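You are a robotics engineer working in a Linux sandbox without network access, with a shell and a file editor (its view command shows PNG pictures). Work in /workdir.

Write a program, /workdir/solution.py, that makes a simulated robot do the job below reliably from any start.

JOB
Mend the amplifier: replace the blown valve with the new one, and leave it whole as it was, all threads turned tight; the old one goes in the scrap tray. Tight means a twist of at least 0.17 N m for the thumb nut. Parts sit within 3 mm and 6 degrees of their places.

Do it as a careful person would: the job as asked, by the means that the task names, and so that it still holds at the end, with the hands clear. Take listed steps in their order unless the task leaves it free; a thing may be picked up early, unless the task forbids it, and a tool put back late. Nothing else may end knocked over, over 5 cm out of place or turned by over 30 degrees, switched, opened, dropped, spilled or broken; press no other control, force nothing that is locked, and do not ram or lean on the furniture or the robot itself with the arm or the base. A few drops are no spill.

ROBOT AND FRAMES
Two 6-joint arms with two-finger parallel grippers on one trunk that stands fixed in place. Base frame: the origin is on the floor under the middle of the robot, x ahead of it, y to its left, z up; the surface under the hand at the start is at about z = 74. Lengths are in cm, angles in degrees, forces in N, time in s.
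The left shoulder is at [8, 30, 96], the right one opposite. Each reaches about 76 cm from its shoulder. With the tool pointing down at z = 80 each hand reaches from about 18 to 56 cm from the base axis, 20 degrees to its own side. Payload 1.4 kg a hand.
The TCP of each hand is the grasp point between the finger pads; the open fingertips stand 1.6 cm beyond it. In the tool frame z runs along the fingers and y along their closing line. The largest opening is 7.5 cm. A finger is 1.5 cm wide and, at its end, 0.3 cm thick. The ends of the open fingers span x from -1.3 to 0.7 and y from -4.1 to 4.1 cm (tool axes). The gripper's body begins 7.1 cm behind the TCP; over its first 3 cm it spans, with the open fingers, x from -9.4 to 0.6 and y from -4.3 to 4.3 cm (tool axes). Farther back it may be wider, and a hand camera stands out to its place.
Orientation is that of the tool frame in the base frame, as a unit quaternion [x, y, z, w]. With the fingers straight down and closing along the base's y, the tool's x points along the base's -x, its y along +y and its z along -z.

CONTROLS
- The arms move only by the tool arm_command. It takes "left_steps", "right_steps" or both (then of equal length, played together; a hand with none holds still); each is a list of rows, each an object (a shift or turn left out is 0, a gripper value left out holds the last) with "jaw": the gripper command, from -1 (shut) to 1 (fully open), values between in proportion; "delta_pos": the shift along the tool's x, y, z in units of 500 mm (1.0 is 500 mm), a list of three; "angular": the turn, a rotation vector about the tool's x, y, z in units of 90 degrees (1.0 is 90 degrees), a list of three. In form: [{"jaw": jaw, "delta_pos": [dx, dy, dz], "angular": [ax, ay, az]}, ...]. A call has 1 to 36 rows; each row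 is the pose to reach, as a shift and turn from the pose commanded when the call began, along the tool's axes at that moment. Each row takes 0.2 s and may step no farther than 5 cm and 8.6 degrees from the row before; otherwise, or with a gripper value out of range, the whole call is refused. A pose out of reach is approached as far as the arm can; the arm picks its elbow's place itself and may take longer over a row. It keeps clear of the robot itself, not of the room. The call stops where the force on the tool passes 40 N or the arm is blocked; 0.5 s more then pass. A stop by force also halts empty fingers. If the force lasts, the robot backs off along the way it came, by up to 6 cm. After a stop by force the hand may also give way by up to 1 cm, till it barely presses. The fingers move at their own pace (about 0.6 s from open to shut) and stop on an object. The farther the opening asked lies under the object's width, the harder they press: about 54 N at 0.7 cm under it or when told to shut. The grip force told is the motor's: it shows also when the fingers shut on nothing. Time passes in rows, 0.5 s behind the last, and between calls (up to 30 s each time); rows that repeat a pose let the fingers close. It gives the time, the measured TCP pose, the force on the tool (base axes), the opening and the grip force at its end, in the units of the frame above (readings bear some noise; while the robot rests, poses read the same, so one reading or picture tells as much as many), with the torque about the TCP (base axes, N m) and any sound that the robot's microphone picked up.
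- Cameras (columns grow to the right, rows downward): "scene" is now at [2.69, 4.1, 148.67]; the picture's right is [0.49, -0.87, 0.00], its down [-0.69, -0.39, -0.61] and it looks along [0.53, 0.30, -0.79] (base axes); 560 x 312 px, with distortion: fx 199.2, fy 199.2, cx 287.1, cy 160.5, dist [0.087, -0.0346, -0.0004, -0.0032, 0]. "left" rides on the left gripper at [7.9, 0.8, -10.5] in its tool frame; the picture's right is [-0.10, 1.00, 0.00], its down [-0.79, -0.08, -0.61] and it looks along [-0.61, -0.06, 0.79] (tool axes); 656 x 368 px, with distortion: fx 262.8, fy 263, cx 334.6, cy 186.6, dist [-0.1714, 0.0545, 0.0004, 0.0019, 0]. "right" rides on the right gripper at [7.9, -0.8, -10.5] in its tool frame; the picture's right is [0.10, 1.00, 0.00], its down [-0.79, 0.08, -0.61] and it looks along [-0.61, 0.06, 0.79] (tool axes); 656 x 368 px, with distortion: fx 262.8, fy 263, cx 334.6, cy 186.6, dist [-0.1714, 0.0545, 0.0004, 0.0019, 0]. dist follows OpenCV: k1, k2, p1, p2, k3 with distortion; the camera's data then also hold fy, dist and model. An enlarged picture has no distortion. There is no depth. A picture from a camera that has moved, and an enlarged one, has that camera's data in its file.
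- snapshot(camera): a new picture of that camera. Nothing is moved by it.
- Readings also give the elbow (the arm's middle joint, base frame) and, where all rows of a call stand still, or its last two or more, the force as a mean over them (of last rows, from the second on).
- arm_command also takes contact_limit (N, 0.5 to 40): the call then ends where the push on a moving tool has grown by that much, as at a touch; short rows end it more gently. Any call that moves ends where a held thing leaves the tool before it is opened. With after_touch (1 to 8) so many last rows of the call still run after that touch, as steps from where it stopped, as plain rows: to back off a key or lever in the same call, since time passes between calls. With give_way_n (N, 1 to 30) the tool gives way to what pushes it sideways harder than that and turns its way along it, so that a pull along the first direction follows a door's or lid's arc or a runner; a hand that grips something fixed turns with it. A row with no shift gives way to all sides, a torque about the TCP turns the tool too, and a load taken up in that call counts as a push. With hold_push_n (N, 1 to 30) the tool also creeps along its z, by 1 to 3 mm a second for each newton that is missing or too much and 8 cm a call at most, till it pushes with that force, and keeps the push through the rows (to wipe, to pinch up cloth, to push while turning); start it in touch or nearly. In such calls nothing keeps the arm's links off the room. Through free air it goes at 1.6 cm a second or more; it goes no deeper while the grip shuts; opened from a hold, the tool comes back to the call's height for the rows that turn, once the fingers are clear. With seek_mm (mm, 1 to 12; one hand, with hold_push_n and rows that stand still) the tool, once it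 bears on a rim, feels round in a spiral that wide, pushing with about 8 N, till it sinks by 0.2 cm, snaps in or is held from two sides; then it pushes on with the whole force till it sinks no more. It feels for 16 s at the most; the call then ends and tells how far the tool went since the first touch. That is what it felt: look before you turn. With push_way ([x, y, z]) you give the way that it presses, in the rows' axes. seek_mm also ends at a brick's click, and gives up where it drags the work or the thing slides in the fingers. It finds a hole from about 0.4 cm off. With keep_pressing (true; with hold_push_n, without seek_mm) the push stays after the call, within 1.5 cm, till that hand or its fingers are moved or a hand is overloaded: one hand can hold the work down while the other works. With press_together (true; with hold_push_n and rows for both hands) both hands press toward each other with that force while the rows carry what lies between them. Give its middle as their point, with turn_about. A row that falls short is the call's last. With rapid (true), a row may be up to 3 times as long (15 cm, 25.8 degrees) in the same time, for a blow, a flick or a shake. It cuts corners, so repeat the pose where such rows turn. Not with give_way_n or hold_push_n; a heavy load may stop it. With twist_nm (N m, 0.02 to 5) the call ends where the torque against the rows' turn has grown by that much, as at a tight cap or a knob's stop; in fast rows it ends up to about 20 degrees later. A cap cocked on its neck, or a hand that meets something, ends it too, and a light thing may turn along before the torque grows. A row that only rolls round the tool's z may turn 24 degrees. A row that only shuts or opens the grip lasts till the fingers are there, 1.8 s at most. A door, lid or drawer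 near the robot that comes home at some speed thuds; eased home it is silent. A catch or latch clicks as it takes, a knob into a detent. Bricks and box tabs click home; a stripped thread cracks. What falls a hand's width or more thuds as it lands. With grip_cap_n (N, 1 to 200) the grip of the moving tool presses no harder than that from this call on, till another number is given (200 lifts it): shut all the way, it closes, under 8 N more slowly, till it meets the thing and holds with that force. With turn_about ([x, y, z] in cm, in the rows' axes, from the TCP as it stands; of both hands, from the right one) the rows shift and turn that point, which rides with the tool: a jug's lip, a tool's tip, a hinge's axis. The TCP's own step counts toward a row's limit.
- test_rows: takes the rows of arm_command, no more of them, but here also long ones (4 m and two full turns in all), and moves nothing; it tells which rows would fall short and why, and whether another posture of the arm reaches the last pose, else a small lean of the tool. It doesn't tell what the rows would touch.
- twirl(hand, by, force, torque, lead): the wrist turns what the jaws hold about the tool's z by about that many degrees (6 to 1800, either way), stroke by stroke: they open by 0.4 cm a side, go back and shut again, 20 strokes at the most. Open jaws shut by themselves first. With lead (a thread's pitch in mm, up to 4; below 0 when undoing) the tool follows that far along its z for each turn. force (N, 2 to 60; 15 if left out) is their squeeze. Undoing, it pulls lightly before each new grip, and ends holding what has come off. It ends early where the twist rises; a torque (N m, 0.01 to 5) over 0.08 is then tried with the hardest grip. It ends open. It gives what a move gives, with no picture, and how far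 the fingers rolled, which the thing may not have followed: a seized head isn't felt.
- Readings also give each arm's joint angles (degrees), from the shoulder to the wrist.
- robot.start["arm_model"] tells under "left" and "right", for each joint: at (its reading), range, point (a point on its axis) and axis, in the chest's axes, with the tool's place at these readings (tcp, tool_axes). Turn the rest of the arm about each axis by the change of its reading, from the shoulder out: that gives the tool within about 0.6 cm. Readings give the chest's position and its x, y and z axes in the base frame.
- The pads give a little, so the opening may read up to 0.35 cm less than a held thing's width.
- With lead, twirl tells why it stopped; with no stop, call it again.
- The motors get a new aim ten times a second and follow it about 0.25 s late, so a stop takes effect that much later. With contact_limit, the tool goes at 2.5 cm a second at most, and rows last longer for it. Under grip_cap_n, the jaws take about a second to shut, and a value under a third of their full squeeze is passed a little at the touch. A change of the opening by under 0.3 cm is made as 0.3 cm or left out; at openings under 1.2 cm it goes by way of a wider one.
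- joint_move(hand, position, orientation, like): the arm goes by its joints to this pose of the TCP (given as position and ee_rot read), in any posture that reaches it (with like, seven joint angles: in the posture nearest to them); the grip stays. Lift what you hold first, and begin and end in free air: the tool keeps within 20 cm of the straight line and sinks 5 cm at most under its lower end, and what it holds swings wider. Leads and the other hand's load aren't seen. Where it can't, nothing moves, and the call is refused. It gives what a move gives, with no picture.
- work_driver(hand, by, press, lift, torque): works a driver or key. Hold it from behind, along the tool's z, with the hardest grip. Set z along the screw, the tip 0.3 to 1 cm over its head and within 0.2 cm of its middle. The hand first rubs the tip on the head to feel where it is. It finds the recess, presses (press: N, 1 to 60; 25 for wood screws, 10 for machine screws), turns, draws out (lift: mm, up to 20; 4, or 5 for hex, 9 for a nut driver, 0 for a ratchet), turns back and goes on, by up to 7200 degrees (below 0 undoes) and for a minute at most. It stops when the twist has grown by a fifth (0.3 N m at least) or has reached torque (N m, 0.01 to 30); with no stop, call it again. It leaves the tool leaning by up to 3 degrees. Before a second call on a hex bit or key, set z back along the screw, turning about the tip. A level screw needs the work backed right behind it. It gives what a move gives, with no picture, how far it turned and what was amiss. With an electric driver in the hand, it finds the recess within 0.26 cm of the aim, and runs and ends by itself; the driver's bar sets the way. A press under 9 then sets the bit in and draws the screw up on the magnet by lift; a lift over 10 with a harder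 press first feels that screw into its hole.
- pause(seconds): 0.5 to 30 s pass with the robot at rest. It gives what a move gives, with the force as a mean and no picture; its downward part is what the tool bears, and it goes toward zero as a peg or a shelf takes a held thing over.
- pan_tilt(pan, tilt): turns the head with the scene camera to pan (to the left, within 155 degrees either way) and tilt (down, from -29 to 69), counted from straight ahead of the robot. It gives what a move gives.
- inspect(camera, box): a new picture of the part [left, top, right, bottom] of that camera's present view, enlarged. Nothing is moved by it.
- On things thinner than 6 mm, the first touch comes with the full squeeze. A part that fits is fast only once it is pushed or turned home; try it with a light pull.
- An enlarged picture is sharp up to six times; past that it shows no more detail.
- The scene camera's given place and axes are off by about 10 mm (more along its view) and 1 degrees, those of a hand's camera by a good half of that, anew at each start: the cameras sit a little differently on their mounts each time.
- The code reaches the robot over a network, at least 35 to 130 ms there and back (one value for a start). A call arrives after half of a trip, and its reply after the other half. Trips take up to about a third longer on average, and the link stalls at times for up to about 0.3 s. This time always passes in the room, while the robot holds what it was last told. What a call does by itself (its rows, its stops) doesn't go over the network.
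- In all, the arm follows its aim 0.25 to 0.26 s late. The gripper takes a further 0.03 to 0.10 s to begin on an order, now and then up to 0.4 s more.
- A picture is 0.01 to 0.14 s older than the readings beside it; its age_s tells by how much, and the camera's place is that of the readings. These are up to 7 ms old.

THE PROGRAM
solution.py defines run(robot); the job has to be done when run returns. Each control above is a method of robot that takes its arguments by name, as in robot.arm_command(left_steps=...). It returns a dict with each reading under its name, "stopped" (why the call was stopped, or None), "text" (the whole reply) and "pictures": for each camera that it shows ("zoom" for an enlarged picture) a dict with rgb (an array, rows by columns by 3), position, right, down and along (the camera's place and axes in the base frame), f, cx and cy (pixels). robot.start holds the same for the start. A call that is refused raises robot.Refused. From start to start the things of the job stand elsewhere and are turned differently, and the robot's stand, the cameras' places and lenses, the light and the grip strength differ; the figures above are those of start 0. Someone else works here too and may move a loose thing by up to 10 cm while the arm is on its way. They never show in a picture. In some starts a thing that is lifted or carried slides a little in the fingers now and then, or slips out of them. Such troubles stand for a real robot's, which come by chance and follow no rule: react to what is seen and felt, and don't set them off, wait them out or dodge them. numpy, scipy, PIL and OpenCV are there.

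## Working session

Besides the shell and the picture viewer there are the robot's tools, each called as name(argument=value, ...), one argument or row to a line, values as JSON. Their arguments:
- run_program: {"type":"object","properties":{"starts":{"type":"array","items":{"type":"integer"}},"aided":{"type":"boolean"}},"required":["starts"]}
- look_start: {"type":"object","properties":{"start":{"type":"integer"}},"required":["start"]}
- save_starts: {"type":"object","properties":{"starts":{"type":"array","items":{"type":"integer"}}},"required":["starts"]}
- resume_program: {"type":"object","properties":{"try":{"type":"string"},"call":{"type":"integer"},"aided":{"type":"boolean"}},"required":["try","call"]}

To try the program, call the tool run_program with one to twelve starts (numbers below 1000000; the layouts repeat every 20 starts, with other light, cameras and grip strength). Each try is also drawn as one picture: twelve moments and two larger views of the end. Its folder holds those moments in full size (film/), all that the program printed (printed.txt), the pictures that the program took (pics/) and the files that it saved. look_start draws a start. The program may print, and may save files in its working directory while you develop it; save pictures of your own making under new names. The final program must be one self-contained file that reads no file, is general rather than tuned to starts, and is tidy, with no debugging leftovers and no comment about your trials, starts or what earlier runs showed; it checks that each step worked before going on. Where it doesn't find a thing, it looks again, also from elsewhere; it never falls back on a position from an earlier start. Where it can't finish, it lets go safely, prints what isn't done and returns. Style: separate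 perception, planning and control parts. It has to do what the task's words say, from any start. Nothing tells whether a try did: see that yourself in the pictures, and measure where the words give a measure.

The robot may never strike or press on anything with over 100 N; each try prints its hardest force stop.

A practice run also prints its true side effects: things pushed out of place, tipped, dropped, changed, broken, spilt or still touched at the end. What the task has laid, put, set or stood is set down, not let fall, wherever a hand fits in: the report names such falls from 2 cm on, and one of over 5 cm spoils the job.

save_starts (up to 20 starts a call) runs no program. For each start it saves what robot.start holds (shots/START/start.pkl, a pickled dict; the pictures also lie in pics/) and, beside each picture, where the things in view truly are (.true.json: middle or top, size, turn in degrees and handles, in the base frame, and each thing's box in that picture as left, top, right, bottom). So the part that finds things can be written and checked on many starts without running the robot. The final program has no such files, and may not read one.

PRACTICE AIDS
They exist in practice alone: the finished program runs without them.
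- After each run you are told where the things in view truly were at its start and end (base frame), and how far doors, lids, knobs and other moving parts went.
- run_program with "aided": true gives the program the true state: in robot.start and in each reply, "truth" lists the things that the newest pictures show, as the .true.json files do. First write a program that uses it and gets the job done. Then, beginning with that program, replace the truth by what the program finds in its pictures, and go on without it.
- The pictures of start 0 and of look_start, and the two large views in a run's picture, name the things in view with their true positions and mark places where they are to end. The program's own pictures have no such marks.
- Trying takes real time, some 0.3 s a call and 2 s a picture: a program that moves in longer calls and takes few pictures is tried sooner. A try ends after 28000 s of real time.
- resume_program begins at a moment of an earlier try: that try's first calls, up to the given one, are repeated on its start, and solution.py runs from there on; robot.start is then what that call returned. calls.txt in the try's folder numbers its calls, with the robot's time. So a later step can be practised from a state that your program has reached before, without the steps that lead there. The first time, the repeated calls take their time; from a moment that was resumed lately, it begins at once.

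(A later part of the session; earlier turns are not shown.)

```bash
cd /workdir; grep -n TROUBLE -B12 -A14 runs/048_start225/trace.txt | cut -c1-190 | head -90; cat dev/p8_skills.py | sed -n 1,420p
```

```text
122- 146  234.0     stroke (515,30) off [-0.04  0.04 -0.1 ] w 2.41 tz -0.12 [(90.9, -139.0, 0)] h 0.29
123- 150  238.2       learn left fit 0.81/417 surprise 3.8
124- 150  238.2     observe_amplifier(view150) -> True  
125- 151  241.7     stroke (515,30) off [ 0.31  0.21 -0.12] w 2.37 tz -0.09 [(91.0, 51.0, 0)] h 0.34
126- 154  247.9     stroke (515,30) off [ 0.11 -0.01  0.09] w 2.33 tz -0.12 [(91.0, -120.0, 0)] h 0.40
127- 158  254.9     stroke (515,30) off [-0.22  0.1  -0.19] w 2.37 tz -0.09 [(91.1, 69.0, 0)] h 0.45
128- 161  261.6     stroke (515,30) off [ 0.01 -0.02 -0.07] w 2.41 tz -0.10 [(91.1, -102.0, 0)] h 0.50
129- 164  267.6     stroke (515,30) off [0.06 0.   0.03] w 2.37 tz -0.05 [(91.2, 88.0, 0)] h 0.55
130- 169  272.7       learn left fit 0.81/406 surprise 3.3
131- 169  272.7     observe_amplifier(view169) -> True  
132- 170  276.2     stroke (515,30) off [ 0.23  0.18 -0.08] w 2.33 tz -0.06 [(91.5, -83.0, 0)] h 0.60
133- 173  280.7       !! stopped: stopped in row 2 (left hand): the held thing left the tool; the commanded pose is now the measured one
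134: 173  280.7       !! TROUBLE the left arm was stopped (stopped in row 2 (left hand): the held thing left the tool; the commanded pose is now the measured one)
135- 173  280.7 recover(thumb nut)
136- 173  280.7   back_off()
137- 175  282.7     !! stopped: stopped in row 1 (left hand): the held thing left the tool; the commanded pose is now the measured one
138: 175  282.7     !! TROUBLE the left arm was stopped (stopped in row 1 (left hand): the held thing left the tool; the commanded pose is now the measured one)
139- 178  287.9     travel(left, @[ 23.2  54.6 102. ]) -> None  
140- 179  288.7   survey((amplifier), ())
141- 183  289.7       learn scene fit 0.85/641 surprise 1.5
142- 183  289.7     observe_amplifier(view183) -> True  
143- 187  291.3     fit_seated(view187, thumb nut) -> fit 0.18/14  
144- 187  291.3   find_on_seat(scene, thumb nut) ->  thumb nut at [43.3   6.43 91.19] err [-1.8   0.23 -0.01] tilt 0.0/90 
145- 187  291.3 take_off(thumb nut)
146- 187  291.3 stand_up(thumb nut)
147- 187  291.3   survey((amplifier,thumb nut))
148- 191  293.3       learn scene fit 0.90/639 surprise 1.0
149- 191  293.3     observe_amplifier(view191) -> True  
150- 192  293.3         fit_seated(view192, thumb nut) -> fit 0.17/14  
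151- 192  293.3       find_on_seat(scene, thumb nut) ->  thumb nut at [43.3   6.43 91.19] err [-1.8   0.23 -0.01] tilt 0.0/90 
152- 194  298.1           travel(left, @[39.8  5.8 94.9], 7.50) -> None  
--
323- 370  550.8     grasp(blown valve, r8, @[43.7 13.2 79.4])
324- 371  557.2       travel(left, @[ 23.2  54.6 102. ]) -> None  
325- 373  566.0       travel(right, @[43.3 13.2 90.3], 4.35) -> None  
326- 375  567.0         learn right fit 0.94/546 surprise 3.4
327- 375  567.0       observe_amplifier(view375) -> True  
328- 382  574.2       close 25 width 2.77 grip 23.3
329- 382  574.2       -> True blown valve at [43.67 13.25 83.43] err [-0.03  0.55 -0.07] tilt 0.0/0 
330- 384  575.2       learn right fit 0.94/513 surprise 1.8
331- 384  575.2     observe_amplifier(view384) -> True  
332- 386  576.5     fit_gripped(view386, blown valve, 0.25, 2.50) -> fit 0.99/172  
333- 386  576.5     bias [-0.02 -0.   -0.02  0.22  0.48  0.13] blown valve at [43.66 13.27 83.44] err [-0.04  0.57 -0.06] tilt 0.0/0
334- 386  576.5     lift(right, blown valve)
335: 391  583.4       !! TROUBLE the blown valve does not come out
336- 391  583.4 recover(blown valve)
337- 391  583.4   back_off()
338- 397  596.8     travel(right, @[ 23.2 -54.6 102. ]) -> None  
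339- 397  596.8   survey((amplifier), ())
340- 401  597.8       learn scene fit 0.96/517 surprise 0.9
341- 401  597.8     observe_amplifier(view401) -> True  
342- 405  599.1     fit_seated(view405, blown valve) -> fit 0.97/74  
343- 405  599.1   find_on_seat(scene, blown valve) ->  blown valve at [43.66 13.27 83.44] err [-0.04  0.57 -0.06] tilt 0.0/0 
344- 405  599.1 scrap(blown valve)
345- 405  599.1   bring(blown valve, .)
346- 405  599.1     transfer(blown valve, .) -> l0>r37 cost 21.5  cpu 4.0
347- 405  599.1     grasp(blown valve, l0, @[43.7 13.3 79.4])
348- 406  609.1       travel(left, @[43.6 13.6 90.3], 5.35) -> None  
349- 408  610.1         learn left fit 0.87/342 surprise 2.7


# =============================================================================
# Control: moving about and looking
# =============================================================================

def required(plan, purpose):
    if plan is None:
        raise Trouble(f"found no way to {purpose}")
    return plan


class Lookout:
    """Moves the arms through free air and keeps the world up to date from pictures."""

    def __init__(self, rig):
        self.rig, self.arms, self.calibration = rig, rig.arms, rig.calibration
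        self.world = World(rig.calibration, rig.arms)
        self.planner = Planner(self.world)

    def travel(self, arm, goal, opening=None, room=2.4):
        path = self.planner.route(arm, goal, max(arm.opening, opening or 0), room)
        arm.droop = np.zeros(6)
        arm.follow(required(path, f"move the {arm.hand} hand there"), step=2.4 if self.world.load(arm) else 4.8,
                   opening=opening)

    def rest(self, arm, room=3.5):
        if gap(arm.pose, self.planner.rest_pose(arm.hand))[0] > 4:
            self.travel(arm, self.planner.rest_pose(arm.hand), room=room)

    def rest_arms(self):
        for arm in self.arms.values():
            self.rest(arm)

    def engage(self, hand):
        """A hand's arm, with the other arm out of its way."""
        self.rest(self.arms[other_hand(hand)])
        return self.arms[hand]

    def picture_of(self, camera, thing, pose=None, margin=8):
        corners = corners_of(self.world.shape(thing))
        return self.rig.picture(camera, apply(thing.pose if pose is None else pose, corners), margin)

    def measure_mount(self, arm):
        """Find where a hand's camera sits from how it sees the fingers at different openings."""
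        fit, good = None, 0
        for opening in (7.5, 3.0, 5.0, 4.0):
            if abs(arm.opening - opening) > 0.3:
                arm.play([arm.aim] * 2, opening)
            view = self.rig.picture(arm.hand, apply(arm.pose, [(1, -6, -4), (1, 6, -4), (0, 0, 3)]))
            latest = self.world.fit_fingers(view, fit)
            if latest.support > 0.6:
                fit, good = latest, good + 1
            if good == 2:
                break
        if fit:
            self.calibration.mount[arm.hand] = inverse(fit.pose) @ CAMERA_MOUNT[arm.hand]

    def calibrate(self, arm):
        """Learn an arm's errors by looking at the amplifier from several sides."""
        target, good = apply(self.world.chassis.pose, (0, 2, 11)), 0
        for tool in self.planner.viewpoints(arm.hand, target, (24, 30, 37, 45), 6, 6):
            self.travel(arm, tool, Arm.OPEN, room=5.5)
            view = self.picture_of(arm.hand, self.world.chassis)
            if self.world.observe_amplifier(view):
                good += 1
            elif self.world.relearn_arm(view):
                good = 1
            if good == 3:
                return
        if not good:
            raise Trouble(f"the {arm.hand} hand's camera does not find the amplifier")

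    def sight_amplifier(self, camera):
        return self.world.observe_amplifier(self.picture_of(camera, self.world.chassis))

    def need_amplifier(self, arm):
        """Look at the amplifier from a hand, and from the head if that fails."""
        view = self.picture_of(arm.hand, self.world.chassis)
        if not self.world.observe_amplifier(view):
            if not self.sight_amplifier("scene"):
                raise Trouble("the amplifier is not where it was")
            self.world.relearn_arm(view)

    def sight(self, thing, *cameras):
        """Correct the place of a thing on the table, or look for it if someone has moved it."""
        likely = None
        for camera in cameras:
            fit = self.world.fit_resting(self.picture_of(camera, thing, margin=25), thing, thing.pose, 0.6, 4)
            if fit.amount > 25 and fit.support > thing.sure:
                thing.put(fit.pose)
                return
            if fit.amount > 25 and fit.support > 0.52 and np.linalg.norm(thing.middle(fit.pose) - thing.middle()) < 1.2:
                likely = fit
        thing.lose()
        self.find_in(self.rig.picture(cameras[0]), thing)
        if likely and not thing.known:
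            thing.put(likely.pose)
        if not thing.known:
            raise Trouble(f"the {thing.name} is not where it was")

    def seems_moved(self, camera, thing):
        """Whether a picture speaks against the place of a thing on the table."""
        fit = self.world.fit_resting(self.picture_of(camera, thing, margin=25), thing, thing.pose, 0.6, 4)
        return fit.amount > 25 and (fit.support < 0.45 or np.linalg.norm(thing.middle(fit.pose) - thing.middle()) > 0.6)

    def sight_load(self, arm, thing):
        """Correct where a thing sits in the hand."""
        view = self.picture_of(arm.hand, thing, margin=25)
        fit = self.world.fit_gripped(view, thing, 0.25, 2.5)
        if fit.support < 0.75:
            wide = self.world.fit_gripped(view, thing, 0.8, 12)
            fit = wide if wide.support > fit.support + 0.1 else fit
        if fit.support > 0.5:
            thing.put(fit.pose, arm)

    def nearest_free_arms(self, target):
        arms = [arm for arm in self.arms.values() if self.world.load(arm) is None]
        return sorted(arms, key=lambda arm: np.linalg.norm(target - arm_base(arm.hand)))

    def hand_views(self, target, distances, room, count):
        """Bring a camera to some places from which it sees a point. Yields its hand at each."""
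        places = ((arm, tool) for arm in self.nearest_free_arms(target)
                  for tool in self.planner.viewpoints(arm.hand, target, distances, room, min(count, 2)))
        for arm, tool in itertools.islice(places, count):
            self.travel(self.engage(arm.hand), tool, Arm.OPEN, room=room - 0.8)
            yield arm.hand

    def outlooks(self):
        """Views of the table: from the head, then from the hands, around the amplifier first."""
        yield self.rig.overview(0.0)
        self.rest_arms()
        for pan in (25.0, -25.0):
            yield self.rig.overview(pan)
        if self.world.chassis.known:
            around = apply(self.world.chassis.pose, [(0, 14, 0), (-15, 4, 0), (15, 4, 0)])
            for target in [*around, *np.column_stack(combinations((40, 65), (0, 25, -25), TABLE))]:
                for hand in self.hand_views(target, (32, 38, 45), 5, 1):
                    yield self.rig.picture(hand)

    def find_near(self, camera, thing, guess):
        """Find out whether, and how, a thing lies near a pose."""
        view, amplifier = self.picture_of(camera, thing, guess, margin=14), thing is self.world.chassis
        fit = self.world.recognise(view, thing, guess, 2.5)
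        thing.known = False
        if fit and amplifier:
            self.calibration.place_amplifier(fit.pose)
            thing.known = self.world.observe_amplifier(view)
        elif fit:
            thing.found_at(fit.pose)
            doubtful = len(thing.slopes) > 1 or fit.support < thing.sure + 0.1
            if doubtful and np.linalg.norm(thing.middle() - view.pose[:3, 3]) > 36:
                self.look_closely(thing)

    def look_closely(self, thing):
        """Check with a hand's camera on a thing that was made out from afar."""
        for hand in self.hand_views(thing.middle(), (20, 25, 31), 3.2, 3):
            self.find_near(hand, thing, thing.pose)
            if thing.known:
                return
        thing.lose()
        self.rest_arms()

    def find_on_seat(self, camera, part):
        """Find out whether a part that was last near its seat sits there, or has stuck over it."""
        world = self.world
        if part.seat is None or part.offset is None or not world.chassis.known:
            return
        seat = world.chassis.pose @ part.seat
        if np.linalg.norm((part.pose - seat)[:2, 3]) > 4:
            return
        fit = world.fit_seated(self.picture_of(camera, part, seat, 20), part)
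        if fit.support < 0.7 or fit.amount < 20:
            part.lose()
        elif not world.near_seat(part, fit.pose, 1.0 if part in world.nuts else 0.6):
            part.put(fit.pose)
        elif not world.fitted(part):
            part.put(seat, world.chassis)

    def find_in(self, view, thing):
        """Look at the likeliest places in a view for a lost thing."""
        self.find_on_seat(view.camera, thing)
        for guess in [] if thing.known else self.world.guesses(view, thing):
            self.find_near(view.camera, thing, guess)
            if thing.known:
                return

    def find_fallen(self, thing):
        """Look from several sides for a thing that may lean on something near where it was lost."""
        target = np.r_[thing.middle()[:2], TABLE + 6]
        self.rig.overview(float(np.clip(bearing(target), -30, 30)))
        around = target + np.column_stack(combinations((-18, 18), (-18, 18), (-6, 12)))
        clues = [self.world.clues(self.rig.picture("scene", around), thing)]
        for hand in self.hand_views(target, (33, 39, 45), 6, 2):
            clues.append(self.world.clues(self.rig.picture(hand), thing))
        fit = self.world.recognise_fallen(clues, thing)
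        if fit:
            thing.found_at(fit.pose)

    def survey(self, needed, optional=()):
        """Find the things that are lost, and map the table."""
        for number, view in enumerate(self.outlooks()):
            if number == 0 and self.world.chassis.known:
                self.world.chassis.known = self.sight_amplifier("scene")
            for thing in [*needed, *optional] if number == 0 else needed:
                if not thing.known:
                    self.find_in(self.rig.place_view(view), thing)
                if not thing.known and number == 2 and thing in self.world.large_parts and thing.offset is not None:
                    self.find_fallen(thing)
            if all(thing.known for thing in needed):
                self.rest_arms()
                self.world.map_table(self.rig.overview(0.0))
                return
        raise Trouble("cannot find the " + " and the ".join(thing.name for thing in needed if not thing.known))

    def locate(self, thing):
        """See to it that a loose thing is known, and lies level with what bears it."""
        if thing.carrier is None:
            if not thing.known:
                self.survey([self.world.chassis, thing])
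            thing.put(raised(thing.pose, thing.floor(thing.pose) - thing.bottom(thing.pose)))


# =============================================================================
# Control: handling the parts
# =============================================================================

class Fitting:
    """A gripped part on its way down to its seat. `aside` and heights count from that seat."""

    def __init__(self, lookout, arm, part, pose):
        self.lookout, self.arm, self.part = lookout, arm, part
        self.chassis, self.handling = lookout.world.chassis, part.handling
        self.seat = inverse(self.chassis.pose) @ pose
        self.aside, self.guided = np.zeros(2), False

    def tool(self, height, offset=(0, 0), spin=0.0):
        return (self.chassis.pose @ shift(*(self.aside + offset), height) @ self.seat @ turn_z(spin)
                @ inverse(self.part.offset))

    def place(self):
        x, y, height = (inverse(self.chassis.pose) @ self.part.pose)[:3, 3] - self.seat[:3, 3]
        return np.array([x, y]), height

    def go(self, height, step):
        """Aim for a height. Returns whether the part gets down to it."""
        self.arm.move(self.tool(height), step=step, rest=1)
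        return self.place()[1] < height + 0.6

    def line_up(self, height):
        """Come to a height from above, so that the joints trail as they will farther down."""
        for _ in range(3):
            self.go(height + (0.5 if self.guided else 1.3), 0.7)
            if self.guided:
                return
            if self.go(height, 0.45):
                self.arm.trim(self.tool(height), 0.6)
            if np.linalg.norm(self.place()[0] - self.aside) < self.handling.capture:
                return

    def wiggle(self, height, size, phase=0):
        """Slide and turn the part to and fro across its place while it bears down lightly."""
        angles, spin = np.radians(144 * np.arange(10) + 50 * phase), (5 if self.guided else 3) * size
        tools = [self.tool(height, size * np.array([np.cos(angle), np.sin(angle)]), spin * ((n + phase) % 3 - 1))
                 for n, angle in enumerate(angles)] + [self.tool(height)]
        self.arm.follow([tool for tool in tools for _ in range(2)])

    def lower(self, goal, enough):
        """Go down in short steps toward a height, till the part is below `enough`."""
        search, misses, height = HoleSearch(self.aside, self.handling.capture), 0, self.place()[1]
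        while True:
            start, height = self.place()[0], max(height - 1.4, goal)
            free = self.go(height, 0.35 if misses or height < 1.5 else 0.7)
            at, reached = self.place()
            if not self.guided and (free and goal > 0.5 or reached > self.handling.lift - 1.5):
                self.arm.trim(self.tool(height), 0.6)
                free = True
            if not free and enough < reached < self.handling.slides and misses % 2 == 0:
                self.guided = reached < self.handling.catches[0] - 0.5
                size = min(1.0, 0.5 + 0.12 * misses) if self.guided else min(0.7, 0.35 + 0.1 * misses)
                self.wiggle(reached - (0.45 if self.guided else 0.7), size, misses // 2)
                at, settled = self.place()
                self.guided = settled < self.handling.catches[0] - 0.35
                if settled < reached - 0.35:
                    self.aside, height = at, settled
                    continue
            if reached < enough and height < goal + 0.6:
                break
            if not free:
                misses += 1
                if misses > (4 if self.handling.slides and not self.guided else 18):
                    raise Trouble(f"the {self.part.name} does not go on")
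                search.missed(start, at)
                if misses % 5 == 0:
                    self.lookout.sight_load(self.arm, self.part)
                self.aside, height = search.best(), self.place()[1] + 0.4
                self.line_up(height)
        if np.linalg.norm(at) > 0.85:
            raise Trouble(f"the {self.part.name} has slid off its place")
        if misses:
            self.aside, self.guided = at, True


class Hands(Lookout):
    """Grasps, carries, sets down and mates parts."""

    def aim_from_above(self, arm, thing, grasp, planned):
        """Look at a thing from over it. Returns the tool's pose for a grasp, unless that is far from the plan."""
        tool = thing.pose @ grasp
        for _ in range(2):
            before, hover = tool, arm.pose
            if self.world.fitted(thing):
                self.need_amplifier(arm)
            else:
                self.sight(thing, arm.hand)
            tool = thing.pose @ grasp
            if ((np.array(gap(planned, tool)) > (1.6, 7)).any() or gap(hover, arm.pose)[0] > 2
                    or self.calibration.margin(arm.hand, tool) < 1.5):
                return None
            if gap(before, tool)[0] < 0.5:
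                break
            arm.move(backed_off(tool, HOVER - 1), step=1)
        return tool

    def reach_round(self, arm, thing, planned, opening):
        """Put open fingers round a thing at a tool pose. Returns False if that has to be planned anew."""
        grasp = inverse(thing.pose) @ planned
        self.travel(self.engage(arm.hand), backed_off(planned, HOVER), opening)
        for trusted in (self.world.fitted(thing), True):
            tool = self.aim_from_above(arm, thing, grasp, planned)
            if tool is None:
                return False
            arm.move(backed_off(tool, 2.5), step=1.2)
            arm.settle(backed_off(tool, 2.5), PINCH, 0.2, 1.5, tries=2)
            if trusted or not self.seems_moved(arm.hand, thing):
                break
            arm.move(backed_off(tool, HOVER), step=1.2)
        arm.move(tool, step=0.8)
        if gap(arm.pose, tool)[0] > 0.9:
            raise Trouble(f"something keeps the fingers from the {thing.name}")
        arm.settle(tool, PINCH, 0.1, 1.0, tries=3)
        return True

    def pinch(self, arm, thing, tool, opening, askew=0.0):
        """Reach round a thing and grip it. It may be wider than usual between the fingers by twice `askew`."""
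        try:
            if not self.reach_round(arm, thing, tool, opening):
                return False
            arm.close(thing.handling.force)
            if not arm.grips(thing.handling.width + askew, 0.5 + askew):
                raise Trouble(f"the fingers missed the {thing.name}")
        except Trouble:
            self.world.snags.append(tool)
            raise
        return True

    def grasp(self, thing, hold, pose):
        """Take hold of a thing, at a pose that differs from its own by a spin at most."""
        arm, tool = self.arms[hold.hand], pose @ thing.handling.grasps[hold.grasp]
        thing.put(pose, thing.carrier)
        if not self.pinch(arm, thing, tool, self.planner.opening(arm.hand, thing, tool)):
            return False
        thing.grasp = hold.grasp
        return True

    def roll_nearer(self, valve, rake):
        """Lay shut fingers on a valve and draw them back. It rolls along half as far as they go."""
        arm, planned = self.engage(rake.hand), rake.tool
        self.travel(arm, raised(planned, HOVER), 0)
        self.sight(valve, arm.hand)
        rake = self.planner.rake(valve)
        if rake is None or (np.array(gap(planned, rake.tool)) > (3.5, 25)).any():
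            return
        arm.move(raised(rake.tool, 1.5), step=0.8)
        arm.settle(raised(rake.tool, 1.5), FINGERTIP, 0.3, 3, tries=2)
        arm.droop += arm.give(rake.tool, apply(rake.tool, FINGERTIP), 2.0)
        arm.move(rake.tool, step=0.4, rest=2)
        start = apply(arm.pose, FINGERTIP)
        beyond = min((start - valve.middle()) @ rake.out, 3.0)
        arm.move(shift(-2 * max(beyond - 0.3, 0) * rake.out) @ rake.tool, step=0.25, rest=2)
        valve.put(shift((apply(arm.pose, FINGERTIP) - start) @ rake.out / 2 * rake.out) @ valve.pose)
        arm.droop = np.zeros(6)
        arm.move(raised(arm.pose, HOVER), step=0.6)
        self.sight(valve, arm.hand)

    def rescue(self, thing):
        """Take a thing just as it lies, or as it sits in the hand, and leave it handier."""
        plan = self.planner.rescue(thing)
        if thing.handling is VALVE_HANDLING and thing.carrier is None and (plan is None or plan[0].cost > 68):
            rake = self.planner.rake(thing)
            if rake:
                self.roll_nearer(thing, rake)
                return
        if plan is None and thing.carrier is None:
            thing.lose()
        rescue, pose = required(plan, f"get at the {thing.name}")
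        arm, height = self.arms[rescue.hand], clearing(self.world, thing)
        if thing.carrier is None:
            if not self.pinch(arm, thing, rescue.tool, rescue.opening, askew=0.3):
                return
            thing.put(arm.pose @ inverse(rescue.grasp), arm)
            thing.grasp, thing.bias, arm.droop = None, np.eye(4), np.zeros(6)
            self.raise_clear(arm, thing, arm.pose, height)
        self.travel(arm, raised(pose @ inverse(thing.offset), HOVER))
        self.sight_load(arm, thing)
        self.set_down(arm, thing, raised(pose, TABLE + 0.3 - thing.bottom(pose)))
        if len(thing.slopes) > 1:
            self.look_closely(thing)
        if not thing.known:
            raise Trouble(f"the {thing.name} has rolled away")

    def learn_bias(self, arm, part):
        """A gripped part on its seat is at a known place, which shows how its fit errs."""
        part.bias = np.eye(4)
        if self.sight_amplifier(arm.hand):
            fit = self.world.fit_gripped(self.picture_of(arm.hand, part, margin=25), part, 0.25, 2.5)
            if fit.support > 0.6 and np.linalg.norm(part.middle(fit.pose) - part.middle()) < 0.6:
                part.bias = inverse(arm.pose) @ fit.pose @ inverse(part.pose) @ arm.pose

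    def take_over(self, arm, thing, pose=None):
```

```bash
cd /workdir; sed -n 420,900p dev/p8_skills.py
```

```text
    def take_over(self, arm, thing, pose=None):
        """Note that a thing now rides with a hand, whose pads have centred and squared it."""
        grasp = shift(-PINCH) @ inverse(thing.handling.grasps[thing.grasp])
        slip = shift(-PINCH) @ inverse(arm.pose) @ (thing.pose if pose is None else pose) @ inverse(grasp)
        x, _, z, _, swing, _ = to_twist(slip)
        thing.put(arm.pose @ shift(PINCH) @ from_twist([x, 0, z, 0, swing, 0]) @ grasp, arm)

    def raise_clear(self, arm, thing, tool, height):
        """Raise a gripped thing in stages to a height over a tool pose. If it sticks, leave it."""
        for rise in (*np.arange(2.5, height - 1, 3), height):
            arm.move(raised(tool, max(rise, arm.pose[2, 3] - tool[2, 3])), step=1.2 if rise > 3 else 0.6)
            if arm.pose[2, 3] < tool[2, 3] + rise - 3:
                arm.move(tool, step=0.6)
                self.release(arm, thing)
                thing.lose()
                raise Trouble(f"the {thing.name} sticks")
            if thing is self.world.cage and rise < 7:
                arm.trim(raised(tool, rise), 0.6)
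        arm.settle(raised(tool, height), PINCH, 0.8, 5, tries=1)

    def lift(self, arm, thing):
        """Take a gripped thing straight up off the table or the amplifier."""
        tool, height = arm.pose, clearing(self.world, thing)
        arm.droop = np.zeros(6)
        if thing.handling.snaps and self.world.near_seat(thing, thing.pose, 2):
            for rise in (1.2, 2.0, 2.8, 3.6):
                arm.move(raised(tool, rise), step=0.4, rest=1)
                if arm.pose[2, 3] > tool[2, 3] + 0.4 + 0.3 * rise:
                    break
            else:
                arm.relax()
                raise Trouble(f"the {thing.name} does not come out")
        self.take_over(arm, thing, arm.pose @ inverse(tool) @ thing.pose)
        self.raise_clear(arm, thing, tool, height)
        if not arm.grips(thing.handling.width):
            raise Trouble(f"the {thing.name} did not come along")

    def hand_over(self, valve, giving, taking):
        giver, taker = self.arms[giving.hand], self.arms[taking.hand]
        grasp, back = VALVE_HANDLING.grasps[taking.grasp], shift(0, 0, -HandOvers.BACK)
        self.sight_load(giver, valve)
        pose, spin = required(self.planner.hand_over(valve, giving, taking), f"pass the {valve.name} across")
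        self.travel(giver, pose @ inverse(valve.offset))
        self.travel(taker, valve.pose @ spin @ grasp @ back, VALVE_HANDLING.opening + 0.4)
        view = self.picture_of(taker.hand, valve, margin=30)
        doubt = self.calibration.camera_doubt(view) + spread(shift(valve.middle()), 0.35, 2)
        fit = fit_body([view], valve.pose, valve.solids, doubt, self.world.surroundings(view, valve), spacing=5)
        pose = (fit.pose if fit.support > 0.6 else valve.pose) @ spin
        taker.move(pose @ grasp @ shift(0, 0, -3), step=1.2)
        taker.settle(pose @ grasp @ shift(0, 0, -3), PINCH, 0.15, 1.5, tries=2)
        taker.move(pose @ grasp, step=0.8)
        taker.settle(pose @ grasp, PINCH, 0.12, 1.5, tries=2)
        taker.close(VALVE_HANDLING.force)
        if not taker.grips(VALVE_HANDLING.width):
            raise Trouble(f"the {taker.hand} hand missed the {valve.name}")
        valve.grasp, valve.bias = taking.grasp, np.eye(4)
        self.take_over(taker, valve, pose)
        giver.open(VALVE_HANDLING.opening)
        giver.move(giver.pose @ back, step=1.2)
        if not taker.grips(VALVE_HANDLING.width):
            raise Trouble(f"the {valve.name} slipped")

    def bring(self, thing, place, liked=None):
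        """Get a thing into a hand that can put it at a place. Returns that arm and the pose."""
        for _ in range(16):
            self.locate(thing)
            usual = thing.carrier not in self.arms.values() or thing.grasp is not None
            plan = self.planner.transfer(thing, place(), liked=liked) if usual else None
            if plan is None and not self.world.fitted(thing):
                self.rescue(thing)
                continue
            arm = self.arms[required(plan, f"move the {thing.name}").holds[0].hand]
            if thing.carrier is arm and len(plan.holds) == 1:
                return self.engage(arm.hand), plan.end
            if thing.carrier is arm:
                self.hand_over(thing, *plan.holds[:2])
            elif self.grasp(thing, plan.holds[0], plan.start):
                if self.world.fitted(thing):
                    self.learn_bias(arm, thing)
                self.lift(arm, thing)
        raise Trouble(f"cannot get the {thing.name} in hand")

    def release(self, arm, thing, carrier=None):
        """Let go of a thing where it stands and raise the hand clear of it."""
        arm.relax()
        thing.put(thing.pose, carrier)
        arm.open(thing.handling.opening)
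        arm.move(backed_off(arm.pose, HOVER), step=1.2)

    def set_down(self, arm, thing, pose):
        """Lower a thing from just above its place till it is borne, and let go."""
        tool = pose @ inverse(thing.offset)
        arm.move(raised(tool, 1.2), step=1.2)
        lag = arm.pose[2, 3] - tool[2, 3] - 1.2
        if lag > 0.9:
            raise Trouble(f"something lies where the {thing.name} was to go")
        for depth in (0.55, 1.1, 1.7, 2.3):
            arm.move(raised(tool, -depth - lag), step=0.4, rest=1)
            if arm.pose[2, 3] - tool[2, 3] + depth > 0.35:
                self.release(arm, thing)
                thing.come_to_rest()
                return
        raise Trouble(f"nothing bears the {thing.name}")

    def mate(self, arm, part, pose, bottom=0.0):
        """Feel a part down onto its seat, or to `bottom` above it. The hand keeps its grip."""
        handling, fitting = part.handling, Fitting(self, arm, part, pose)
        self.travel(arm, fitting.tool(handling.lift))
        self.need_amplifier(arm)
        self.sight_load(arm, part)
        arm.move(fitting.tool(handling.lift), step=1)
        for catch, following in zip((None, *handling.catches), (*handling.catches, None)):
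            if following is None:
                fitting.lower(bottom - 0.6, (bottom + catch) / 2)
                break
            fitting.lower(following + 0.4, following + 1.0)
            if not fitting.guided and (catch is None or catch - following > 5):
                self.sight_amplifier(arm.hand)
                fitting.line_up(following + 0.4)
        if handling.slides:
            fitting.wiggle(bottom - 0.6, 0.3)
        arm.relax()
        part.put(self.world.chassis.pose @ shift(0, 0, bottom) @ fitting.seat, self.world.chassis)

    def press_home(self, arm, part):
        """Push a gripped part down till it snaps in, or at least withstands a light pull."""
        tool, foot, self.rig.sounds = arm.pose, part.pose[:3, 3], ""
        arm.close(40)
        for force in (12, 21, 27, 32, 36):
            arm.push(tool, foot, force)
            if "snap" in self.rig.sounds:
                break
        arm.push(tool, foot, 0)
        if "snap" not in self.rig.sounds:
            tool = arm.pose
            arm.push(tool, foot, -5)
            risen = arm.pose[2, 3] - tool[2, 3]
            arm.push(tool, foot, 3)
            if risen > 0.3:
                raise Trouble(f"the {part.name} did not snap in")

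    def check_seated(self, arm, part):
        """See that a part sits on its seat."""
        self.need_amplifier(arm)
        fit = self.world.fit_seated(self.picture_of(arm.hand, part, margin=20), part)
        if fit.support < 0.5 or not self.world.near_seat(part, fit.pose, 0.6):
            part.lose()
            raise Trouble(f"the {part.name} does not sit right")


# =============================================================================
# Control: turning a thumb nut
# =============================================================================

class Wrench:
    """A hand at a thumb nut. Spins count counter-clockwise, in the nut's seat frame."""

    PITCH, FREE = 0.1, 0.6
    FIRM, TIGHT = 200, 0.3

    def __init__(self, arm, chassis, nut, grasp, low, high):
        self.arm, self.chassis, self.nut = arm, chassis, nut
        self.handling = nut.handling
        self.grasp, self.low, self.high = self.handling.grasps[grasp], low, high
        self.middle = self.spin = (low + high) / 2
        self.height = 0.0

    def nut_pose(self, spin=None):
        return self.chassis.pose @ raised(self.nut.seat, self.height) @ turn_z(self.spin if spin is None else spin)

    def tool(self):
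        return self.nut_pose() @ self.grasp

    def advance(self, spin, threaded):
        self.height = np.clip(self.height + threaded * self.PITCH * (spin - self.spin) / 360, 0, self.FREE)
        self.spin = spin

    def sweep(self, end, threaded, pull=0.0, step=24):
        """Motor poses for a turn to a spin, following the thread or not."""
        aims, count = [], max(1, int(np.ceil(abs(end - self.spin) / step)))
        for spin in np.linspace(self.spin, end, count + 1)[1:]:
            self.advance(spin, threaded)
            aims.append(self.arm.aim_for(raised(self.tool(), pull)))
        return aims

    def wind_back(self, spin):
        """Open the fingers and turn them to a spin."""
        self.arm.open(self.handling.opening - 0.1)
        self.arm.droop /= 2
        self.arm.play(self.sweep(spin, False), rapid=True)
        self.arm.settle(self.tool(), PINCH, 0.15, 3.0, tries=1)
        self.arm.settle(self.tool(), PINCH, 0.4, 5.0, tries=3)

    def stroke(self, end, force, pull=0.0, step=24, **options):
        """Grip the nut and turn it toward a spin. Returns the number of turns, and whether it got there."""
        arm, start = self.arm, self.spin
        aims = [arm.aim] * 2 + self.sweep(end, True, pull, step)
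        free = arm.play(aims, 0, rapid=True, grip_cap_n=force, **options)
        if not free:
            x_axis = (inverse(self.nut_pose((start + end) / 2)) @ arm.pose @ inverse(self.grasp))[:3, 0]
            self.advance((start + end) / 2 + bearing(x_axis), True)
        self.nut.put(self.nut_pose(), self.chassis)
        if not arm.grips(self.handling.width):
            raise Trouble("the fingers lost the thumb nut")
        return abs(self.spin - start) / 360, free

    def comes_off(self):
        """Pull lightly, and take the nut away if it follows."""
        self.arm.move(raised(self.tool(), 2.0), step=0.5, rest=1)
        if self.arm.pose[2, 3] < self.tool()[2, 3] + 0.9:
            self.arm.move(raised(self.tool(), 0.2), step=0.5)
            return False
        self.arm.play(self.sweep(self.middle, False, pull=2.2), rapid=True)
        self.arm.move(raised(self.tool(), HOVER), step=1.2)
        self.nut.put(self.arm.pose @ inverse(self.grasp), self.arm)
        return True

    def is_tight(self):
        """Whether a short, slow turn from a fresh and firm grip meets the twist of a tight nut."""
        self.wind_back(min(self.middle + 36, self.high))
        self.arm.play(self.sweep(self.spin - 6, False))
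        self.arm.close(self.FIRM)
        return not self.stroke(max(self.spin - 60, self.low), self.FIRM, step=6, twist_nm=self.TIGHT)[1]


# =============================================================================
# The job
# =============================================================================

@dataclass
class Step:
    """An action on a thing. The job goes on after a step that is not vital has failed."""

    label: str
    action: object
    thing: Thing = None
    vital: bool = True


class Repair(Hands):
    """The steps of the job. Each goes on from whatever state its thing is in."""

    def __init__(self, rig):
        super().__init__(rig)
        self.holds = {}

    def steps(self):
        world = self.world
        yield Step("finding the parts", self.prepare)
        for part in world.covers:
            yield Step(f"taking off the {part.name}", self.take_off, part)
            yield Step(f"picking up the {part.name}", self.stand_up, part, vital=part not in world.nuts)
        for nut in world.nuts:
            yield Step("picking up the thumb nut", self.stand_up, nut, vital=False)
        yield Step("scrapping the blown valve", self.scrap, world.old_valve)
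        for part in (world.new_valve, world.shield, world.bar, world.cage):
            yield Step(f"fitting the {part.name}", self.fit_part, part)
        for nut in sorted(world.nuts[::-1], key=lambda one: not one.known):
            yield Step("tightening a thumb nut", self.fit_nut, nut)
        yield Step("checking the amplifier", self.finish)

    def wake(self):
        """Raise the hands from wherever they start, and move them out of the head's view."""
        for arm in self.arms.values():
            rises = np.arange(0, 12.1, 2)
            in_reach = self.calibration.margin(arm.hand, raised(arm.pose, rises)) > 0
            arm.move(raised(arm.pose, rises[in_reach].max(initial=0)))
            self.measure_mount(arm)
            self.rest(arm)

    def prepare(self, _):
        world = self.world
        self.wake()
        self.survey([world.chassis])
        for arm in self.arms.values():
            self.calibrate(self.engage(arm.hand))
        self.rest_arms()
        self.survey([world.chassis, world.tray, world.new_valve], [world.stand])
        self.planner.choose_cage_handling()
        self.planner.allot_spots()

    def wrench_for(self, nut, hold=None):
        hold, low, high = required(self.planner.strokes(nut, hold), "turn the thumb nut")
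        wrench = Wrench(self.arms[hold.hand], self.world.chassis, nut, hold.grasp, low, high)
        if self.world.fitted(nut):
            wrench.height = nut.offset[2, 3] - nut.seat[2, 3]
            if not any(self.grasp(nut, hold, wrench.nut_pose()) for _ in range(2)):
                raise Trouble("the amplifier has moved")
        return wrench

    def unscrew(self, nut):
        wrench = self.wrench_for(nut)
        arm, turns = wrench.arm, wrench.height / wrench.PITCH
        if turns == 0:
            self.learn_bias(arm, nut)
        for count in itertools.count():
            if count:
                wrench.wind_back(wrench.low)
            if count % 5 == 1:
                self.sight_amplifier(arm.hand)
            last = turns + (wrench.high - wrench.spin) / 360 > 5.7
            turns += wrench.stroke(wrench.high, wrench.FIRM if count < 2 else 30, pull=0.7 * last)[0]
            if last and wrench.comes_off():
                return
            if turns > 12:
                raise Trouble("the thumb nut does not come off")

    def take_off(self, part):
        if part.carrier is None:
            return
        if part in self.world.nuts and self.world.fitted(part):
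            self.unscrew(part)
        if part not in self.planner.spots or self.planner.transfer(part, self.planner.spot(part)) is None:
            self.planner.allot_spots()
        arm, pose = self.bring(part, lambda: required(self.planner.spot(part), f"put the {part.name} aside"))
        self.holds[part] = Hold(arm.hand, part.grasp)
        self.travel(arm, raised(pose @ inverse(part.offset), HOVER))
        self.sight_load(arm, part)
        self.set_down(arm, part, pose)
        self.sight(part, arm.hand)

    def stand_up(self, part):
        """See to it that a part that may have fallen stands upright on the table."""
        for _ in range(7):
            self.locate(part)
            if part.carrier is None and part.stands_on_table():
                return
            if self.world.fitted(part):
                self.take_off(part)
            else:
                self.rescue(part)
        raise Trouble(f"the {part.name} does not stand up")

    def scrap(self, valve):
        tray = self.world.tray
        self.locate(tray)
        for _ in range(3):
            arm, pose = self.bring(valve, self.planner.in_tray)
            in_tray, before = inverse(tray.pose) @ pose, tray.pose
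            self.travel(arm, raised(pose @ inverse(valve.offset), HOVER))
            self.sight_load(arm, valve)
            self.sight(tray, arm.hand, "scene")
            if (np.array(gap(before, tray.pose)) < (1.5, 8)).all():
                break
        else:
            raise Trouble("the scrap tray does not stay in its place")
        self.set_down(arm, valve, tray.pose @ in_tray)
        self.rest(arm)
        if not self.world.tray_is_filled(self.picture_of("scene", tray)):
            valve.lose()
            raise Trouble("the blown valve is not in the tray")
        self.world.things.remove(valve)

    def fit_part(self, part):
        handling, arm = part.handling, None
        if not self.world.fitted(part):
            place = self.planner.socket if part is self.world.new_valve else lambda: self.planner.seat(part)
            arm, pose = self.bring(part, place, self.holds.get(part))
            self.mate(arm, part, pose)
            if handling.snaps and angle_between(arm.pose[:3, 2], -UP) > 33:
                self.release(arm, part, self.world.chassis)
                arm = None
        if handling.snaps:
            while arm is None:
                hold, pose = required(self.planner.pressing(part), f"press the {part.name} home")
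                arm = self.arms[hold.hand] if self.grasp(part, hold, pose) else None
            self.press_home(arm, part)
        if arm:
            self.release(arm, part, self.world.chassis)
            self.check_seated(arm, part)

    def screw_down(self, wrench):
        """Turn a nut till it is tight. Returns False if it jams early or never gets there."""
        left = wrench.height / wrench.PITCH - wrench.stroke(wrench.low, 15, pull=-0.25, twist_nm=0.3)[0]
        for count in range(70):
            wrench.wind_back(wrench.high)
            if count % 5 == 0:
                self.sight_amplifier(wrench.arm.hand)
            turns, free = wrench.stroke(wrench.low, 30, pull=-0.25, twist_nm=0.15)
            left -= turns
            if not free and all(wrench.is_tight() for _ in range(3)):
                return left < 2
            if left < -5:
                break
        return False

    def fit_nut(self, nut):
        if self.world.fitted(nut):
            wrench = self.wrench_for(nut)
        else:
            arm, _ = self.bring(nut, lambda: self.planner.stud(nut), self.holds.get(nut))
            wrench = self.wrench_for(nut, Hold(arm.hand, nut.grasp))
            self.mate(arm, nut, wrench.nut_pose(), wrench.FREE)
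            wrench.height = wrench.FREE
        tight = self.screw_down(wrench)
        self.release(wrench.arm, nut, self.world.chassis)
        if not tight:
            self.unscrew(nut)
            raise Trouble("the thumb nut did not run down its thread")
        nut.offset = nut.seat

    def finish(self, _):
        self.rest_arms()
        self.rig.overview(0.0)
        if not self.sight_amplifier("scene"):
            raise Trouble("the amplifier does not look as it did")

    def back_off(self):
        """Note what has slipped, open the hands that carry nothing, and get them into free air."""
        self.rig.call("pause", seconds=1.0)
        for arm in self.arms.values():
            thing = self.world.load(arm)
            if thing and not arm.grips(thing.handling.width, 1.1):
                thing.lose()
            if self.world.load(arm) is None and arm.reading("gripper_force") > 4:
                with suppress(Trouble):
                    arm.relax()
                arm.open(min(Arm.OPEN, max(arm.opening + 1.3, 3.5)))
        for arm in sorted(self.arms.values(), key=lambda one: self.world.load(one) is not None):
            arm.move(self.planner.way_out(arm), step=1.0)
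            if self.world.load(arm) is None:
                self.rest(arm)

    def recover(self, thing):
        """After a trouble, look at everything afresh."""
        self.back_off()
        world = self.world
        if thing and not thing.known:
            self.rig.overview(0.0)
            self.find_on_seat("scene", thing)
        lost = [one for one in world.things if not one.known and one.carrier is None and one is not world.stand]
        self.survey([world.chassis], lost)
        if thing and world.fitted(thing):
            self.find_on_seat("scene", thing)
        self.planner.choose_cage_handling()
        self.planner.spots.clear()

    def give_up(self):
        """Put down what is in the hands, if there is a way, and move them clear."""
        for action in (self.back_off, self.put_down, self.back_off):
            try:
                action()
            except Trouble as trouble:
                print(f"While letting go: {trouble}.")

    def put_down(self):
        for arm in self.arms.values():
            thing = self.world.load(arm)
            if thing in self.world.covers:
                self.take_off(thing)
            elif thing:
                self.scrap(thing)

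    def attempt(self, step):
        for count in range(6 if step.vital else 3):
            try:
                if count:
                    self.recover(step.thing)
                step.action(step.thing)
                return True
            except Trouble as trouble:
                print(f"While {step.label}: {trouble}.")
        self.give_up()
        return False

    def run(self):
        """Returns the labels of the steps that are not done."""
        steps = self.steps()
        for step in steps:
            if not self.attempt(step) and step.vital:
                return [one.label for one in (step, *steps) if one.vital]
        return []


def run(robot):
    undone = Repair(Rig(robot)).run()
    print("Not done: " + "; ".join(undone) + "." if undone else "The amplifier is mended.")
```

```bash
cd /workdir; sed -n 343,375p runs/048_start225/trace.txt | cut -c1-190; sed -n 384,400p runs/048_start225/calls.txt | cut -c1-260; cat dev/rp.py
```

```text
 405  599.1   find_on_seat(scene, blown valve) ->  blown valve at [43.66 13.27 83.44] err [-0.04  0.57 -0.06] tilt 0.0/0 
 405  599.1 scrap(blown valve)
 405  599.1   bring(blown valve, .)
 405  599.1     transfer(blown valve, .) -> l0>r37 cost 21.5  cpu 4.0
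 405  599.1     grasp(blown valve, l0, @[43.7 13.3 79.4])
 406  609.1       travel(left, @[43.6 13.6 90.3], 5.35) -> None  
 408  610.1         learn left fit 0.87/342 surprise 2.7
 408  610.1       observe_amplifier(view408) -> True  
 414  616.9       close 25 width 2.77 grip 23.8
 414  616.9       -> True blown valve at [43.63 13.27 83.44] err [-0.07  0.57 -0.06] tilt 0.0/0 
 416  618.0       learn left fit 0.85/264 surprise 2.0
 416  618.0     observe_amplifier(view416) -> True  
 418  619.2     fit_gripped(view418, blown valve, 0.25, 2.50) -> fit 0.79/76  
 418  619.2     bias [ 0.07 -0.    0.04  0.18  0.13 -0.05] blown valve at [43.61 13.26 83.44] err [-0.09  0.56 -0.06] tilt 0.0/0
 418  619.2     lift(left, blown valve)
 420  621.9       heard pop
 423  624.8       raise_clear blown valve 7.5 lags [0.66 0.67 0.6 ]
 423  624.8       ->  blown valve at [43.45 13.29 90.34] err [-0.05  0.49 -0.06] tilt 0.5/1 
 423  624.8     transfer(blown valve, .) -> l0>r37 cost 21.1  cpu 2.1
 423  624.8     hand_over(blown valve, l0, r37)
 425  627.9         fit_gripped(view425, blown valve, 0.25, 2.50) -> fit 0.87/127  
 425  627.9       sight_load(left, blown valve) ->  blown valve at [43.45 13.36 90.37] err [-0.05  0.66 -0.03] tilt 2.2/1 
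 426  633.7       travel(left, @[ 39.5 -11.3 101.5]) -> None  
 427  636.7       travel(right, @[ 39.8 -18.  101.8], 4.75) -> None  
 433  642.5       close 25 width 3.07 grip 24.5
 435  645.0     transfer(blown valve, .) -> r37 cost 7.3  cpu 1.9
 436  651.5     travel(left, @[ 23.2  54.6 102. ]) -> None  
 437  655.9   travel(right, @[ 65.5 -13.7  82.1]) -> None  
 439  656.9     fit_gripped(view439, blown valve, 0.25, 2.50) -> fit 0.82/111  
 439  656.9   sight_load(right, blown valve) ->  blown valve at [ 64.4  -12.88  80.63] err [ 0.6   0.82 -0.57] tilt 106.3/105 
 441  658.2     fit_resting(view441, scrap tray, @[ 64.4 -12.6  74. ], 0.60, 4) -> fit 0.90/131  
 441  658.2   sight(scrap tray, right, scene) ->  scrap tray at [ 64.68 -12.55  74.9 ] err [ 0.58  0.95 -0.6 ] tilt 1.0/0 
 441  658.2   set_down(right, blown valve, @[ 67.9 -14.8  76.9])
384 575.2 s inspect
385 576.5 s pause
386 576.5 s inspect
387 578.0 s arm_command
388 579.1 s arm_command
389 580.3 s arm_command
390 581.4 s arm_command
391 583.4 s arm_command
392 584.9 s pause
393 585.7 s arm_command
394 586.6 s arm_command
395 587.4 s arm_command
396 589.1 s arm_command
397 596.8 s arm_command
398 597.8 s pan_tilt
399 597.9 s snapshot
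400 597.9 s inspect
"""replay helper: J=at(run,n) -> Repair object in the state of picture n (table from step states); view(n)"""
import sys,pickle,glob,os,time
sys.path.insert(0,'/workdir/dev'); import mk
exec(mk.source()); exec(open('/workdir/dev/dbg.py').read())
_h=open('/workdir/dev/hooks.py').read(); exec('def everything'+_h.split('def everything')[1].split('RESUME, LAST')[0])
class Fake:
    class Refused(Exception): pass
    def __init__(s,r): s.start=dict(r,pictures={})
_cache={}
def log(run):
    if run not in _cache: _cache[run]=pickle.load(open(sorted(glob.glob('/workdir/runs/%s*/log.pkl'%run))[-1],'rb'))
    return _cache[run]
def at(run,n):
    L,V,S=log(run); v=[x for x in V if x['n']<=n][-1]; J=Repair(Rig(Fake(v['readings'])))
    st=[s for s in S.values() if s[1]<=n and 'heights' in s[2]['table']]; d=dict(v['state']); d['table']=max(st,key=lambda s:s[1])[2]['table'] if st else None
    d['uncluttered']=max(st,key=lambda s:s[1])[2].get('uncluttered') if st else None
    set_state(J,d)
    w=View(dict(rgb=cv2.imdecode(v['jpg'],1),f=v['f'],cx=v['centre'][0]+.5,cy=v['centre'][1]+.5,position=[0,0,0],along=[0,0,1],right=[1,0,0]),v['pose']); w.reported=v['reported'] if v['camera']=='scene' else J.arms[v['camera']].read; w.camera=v['camera']; w.joints=v['joints']; w.n=v['n']; w.truth=v['truth']
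    return J,w
def shown(J,w,things=None,**k):
    W=J.world; things=W.present() if things is None else things
    return overlay(w,[(t.pose,t.solids) for t in things],W.own_bodies(w)+[(t.pose,t.solids) for t in W.present() if t not in things],text=str(w.n),**k)
```

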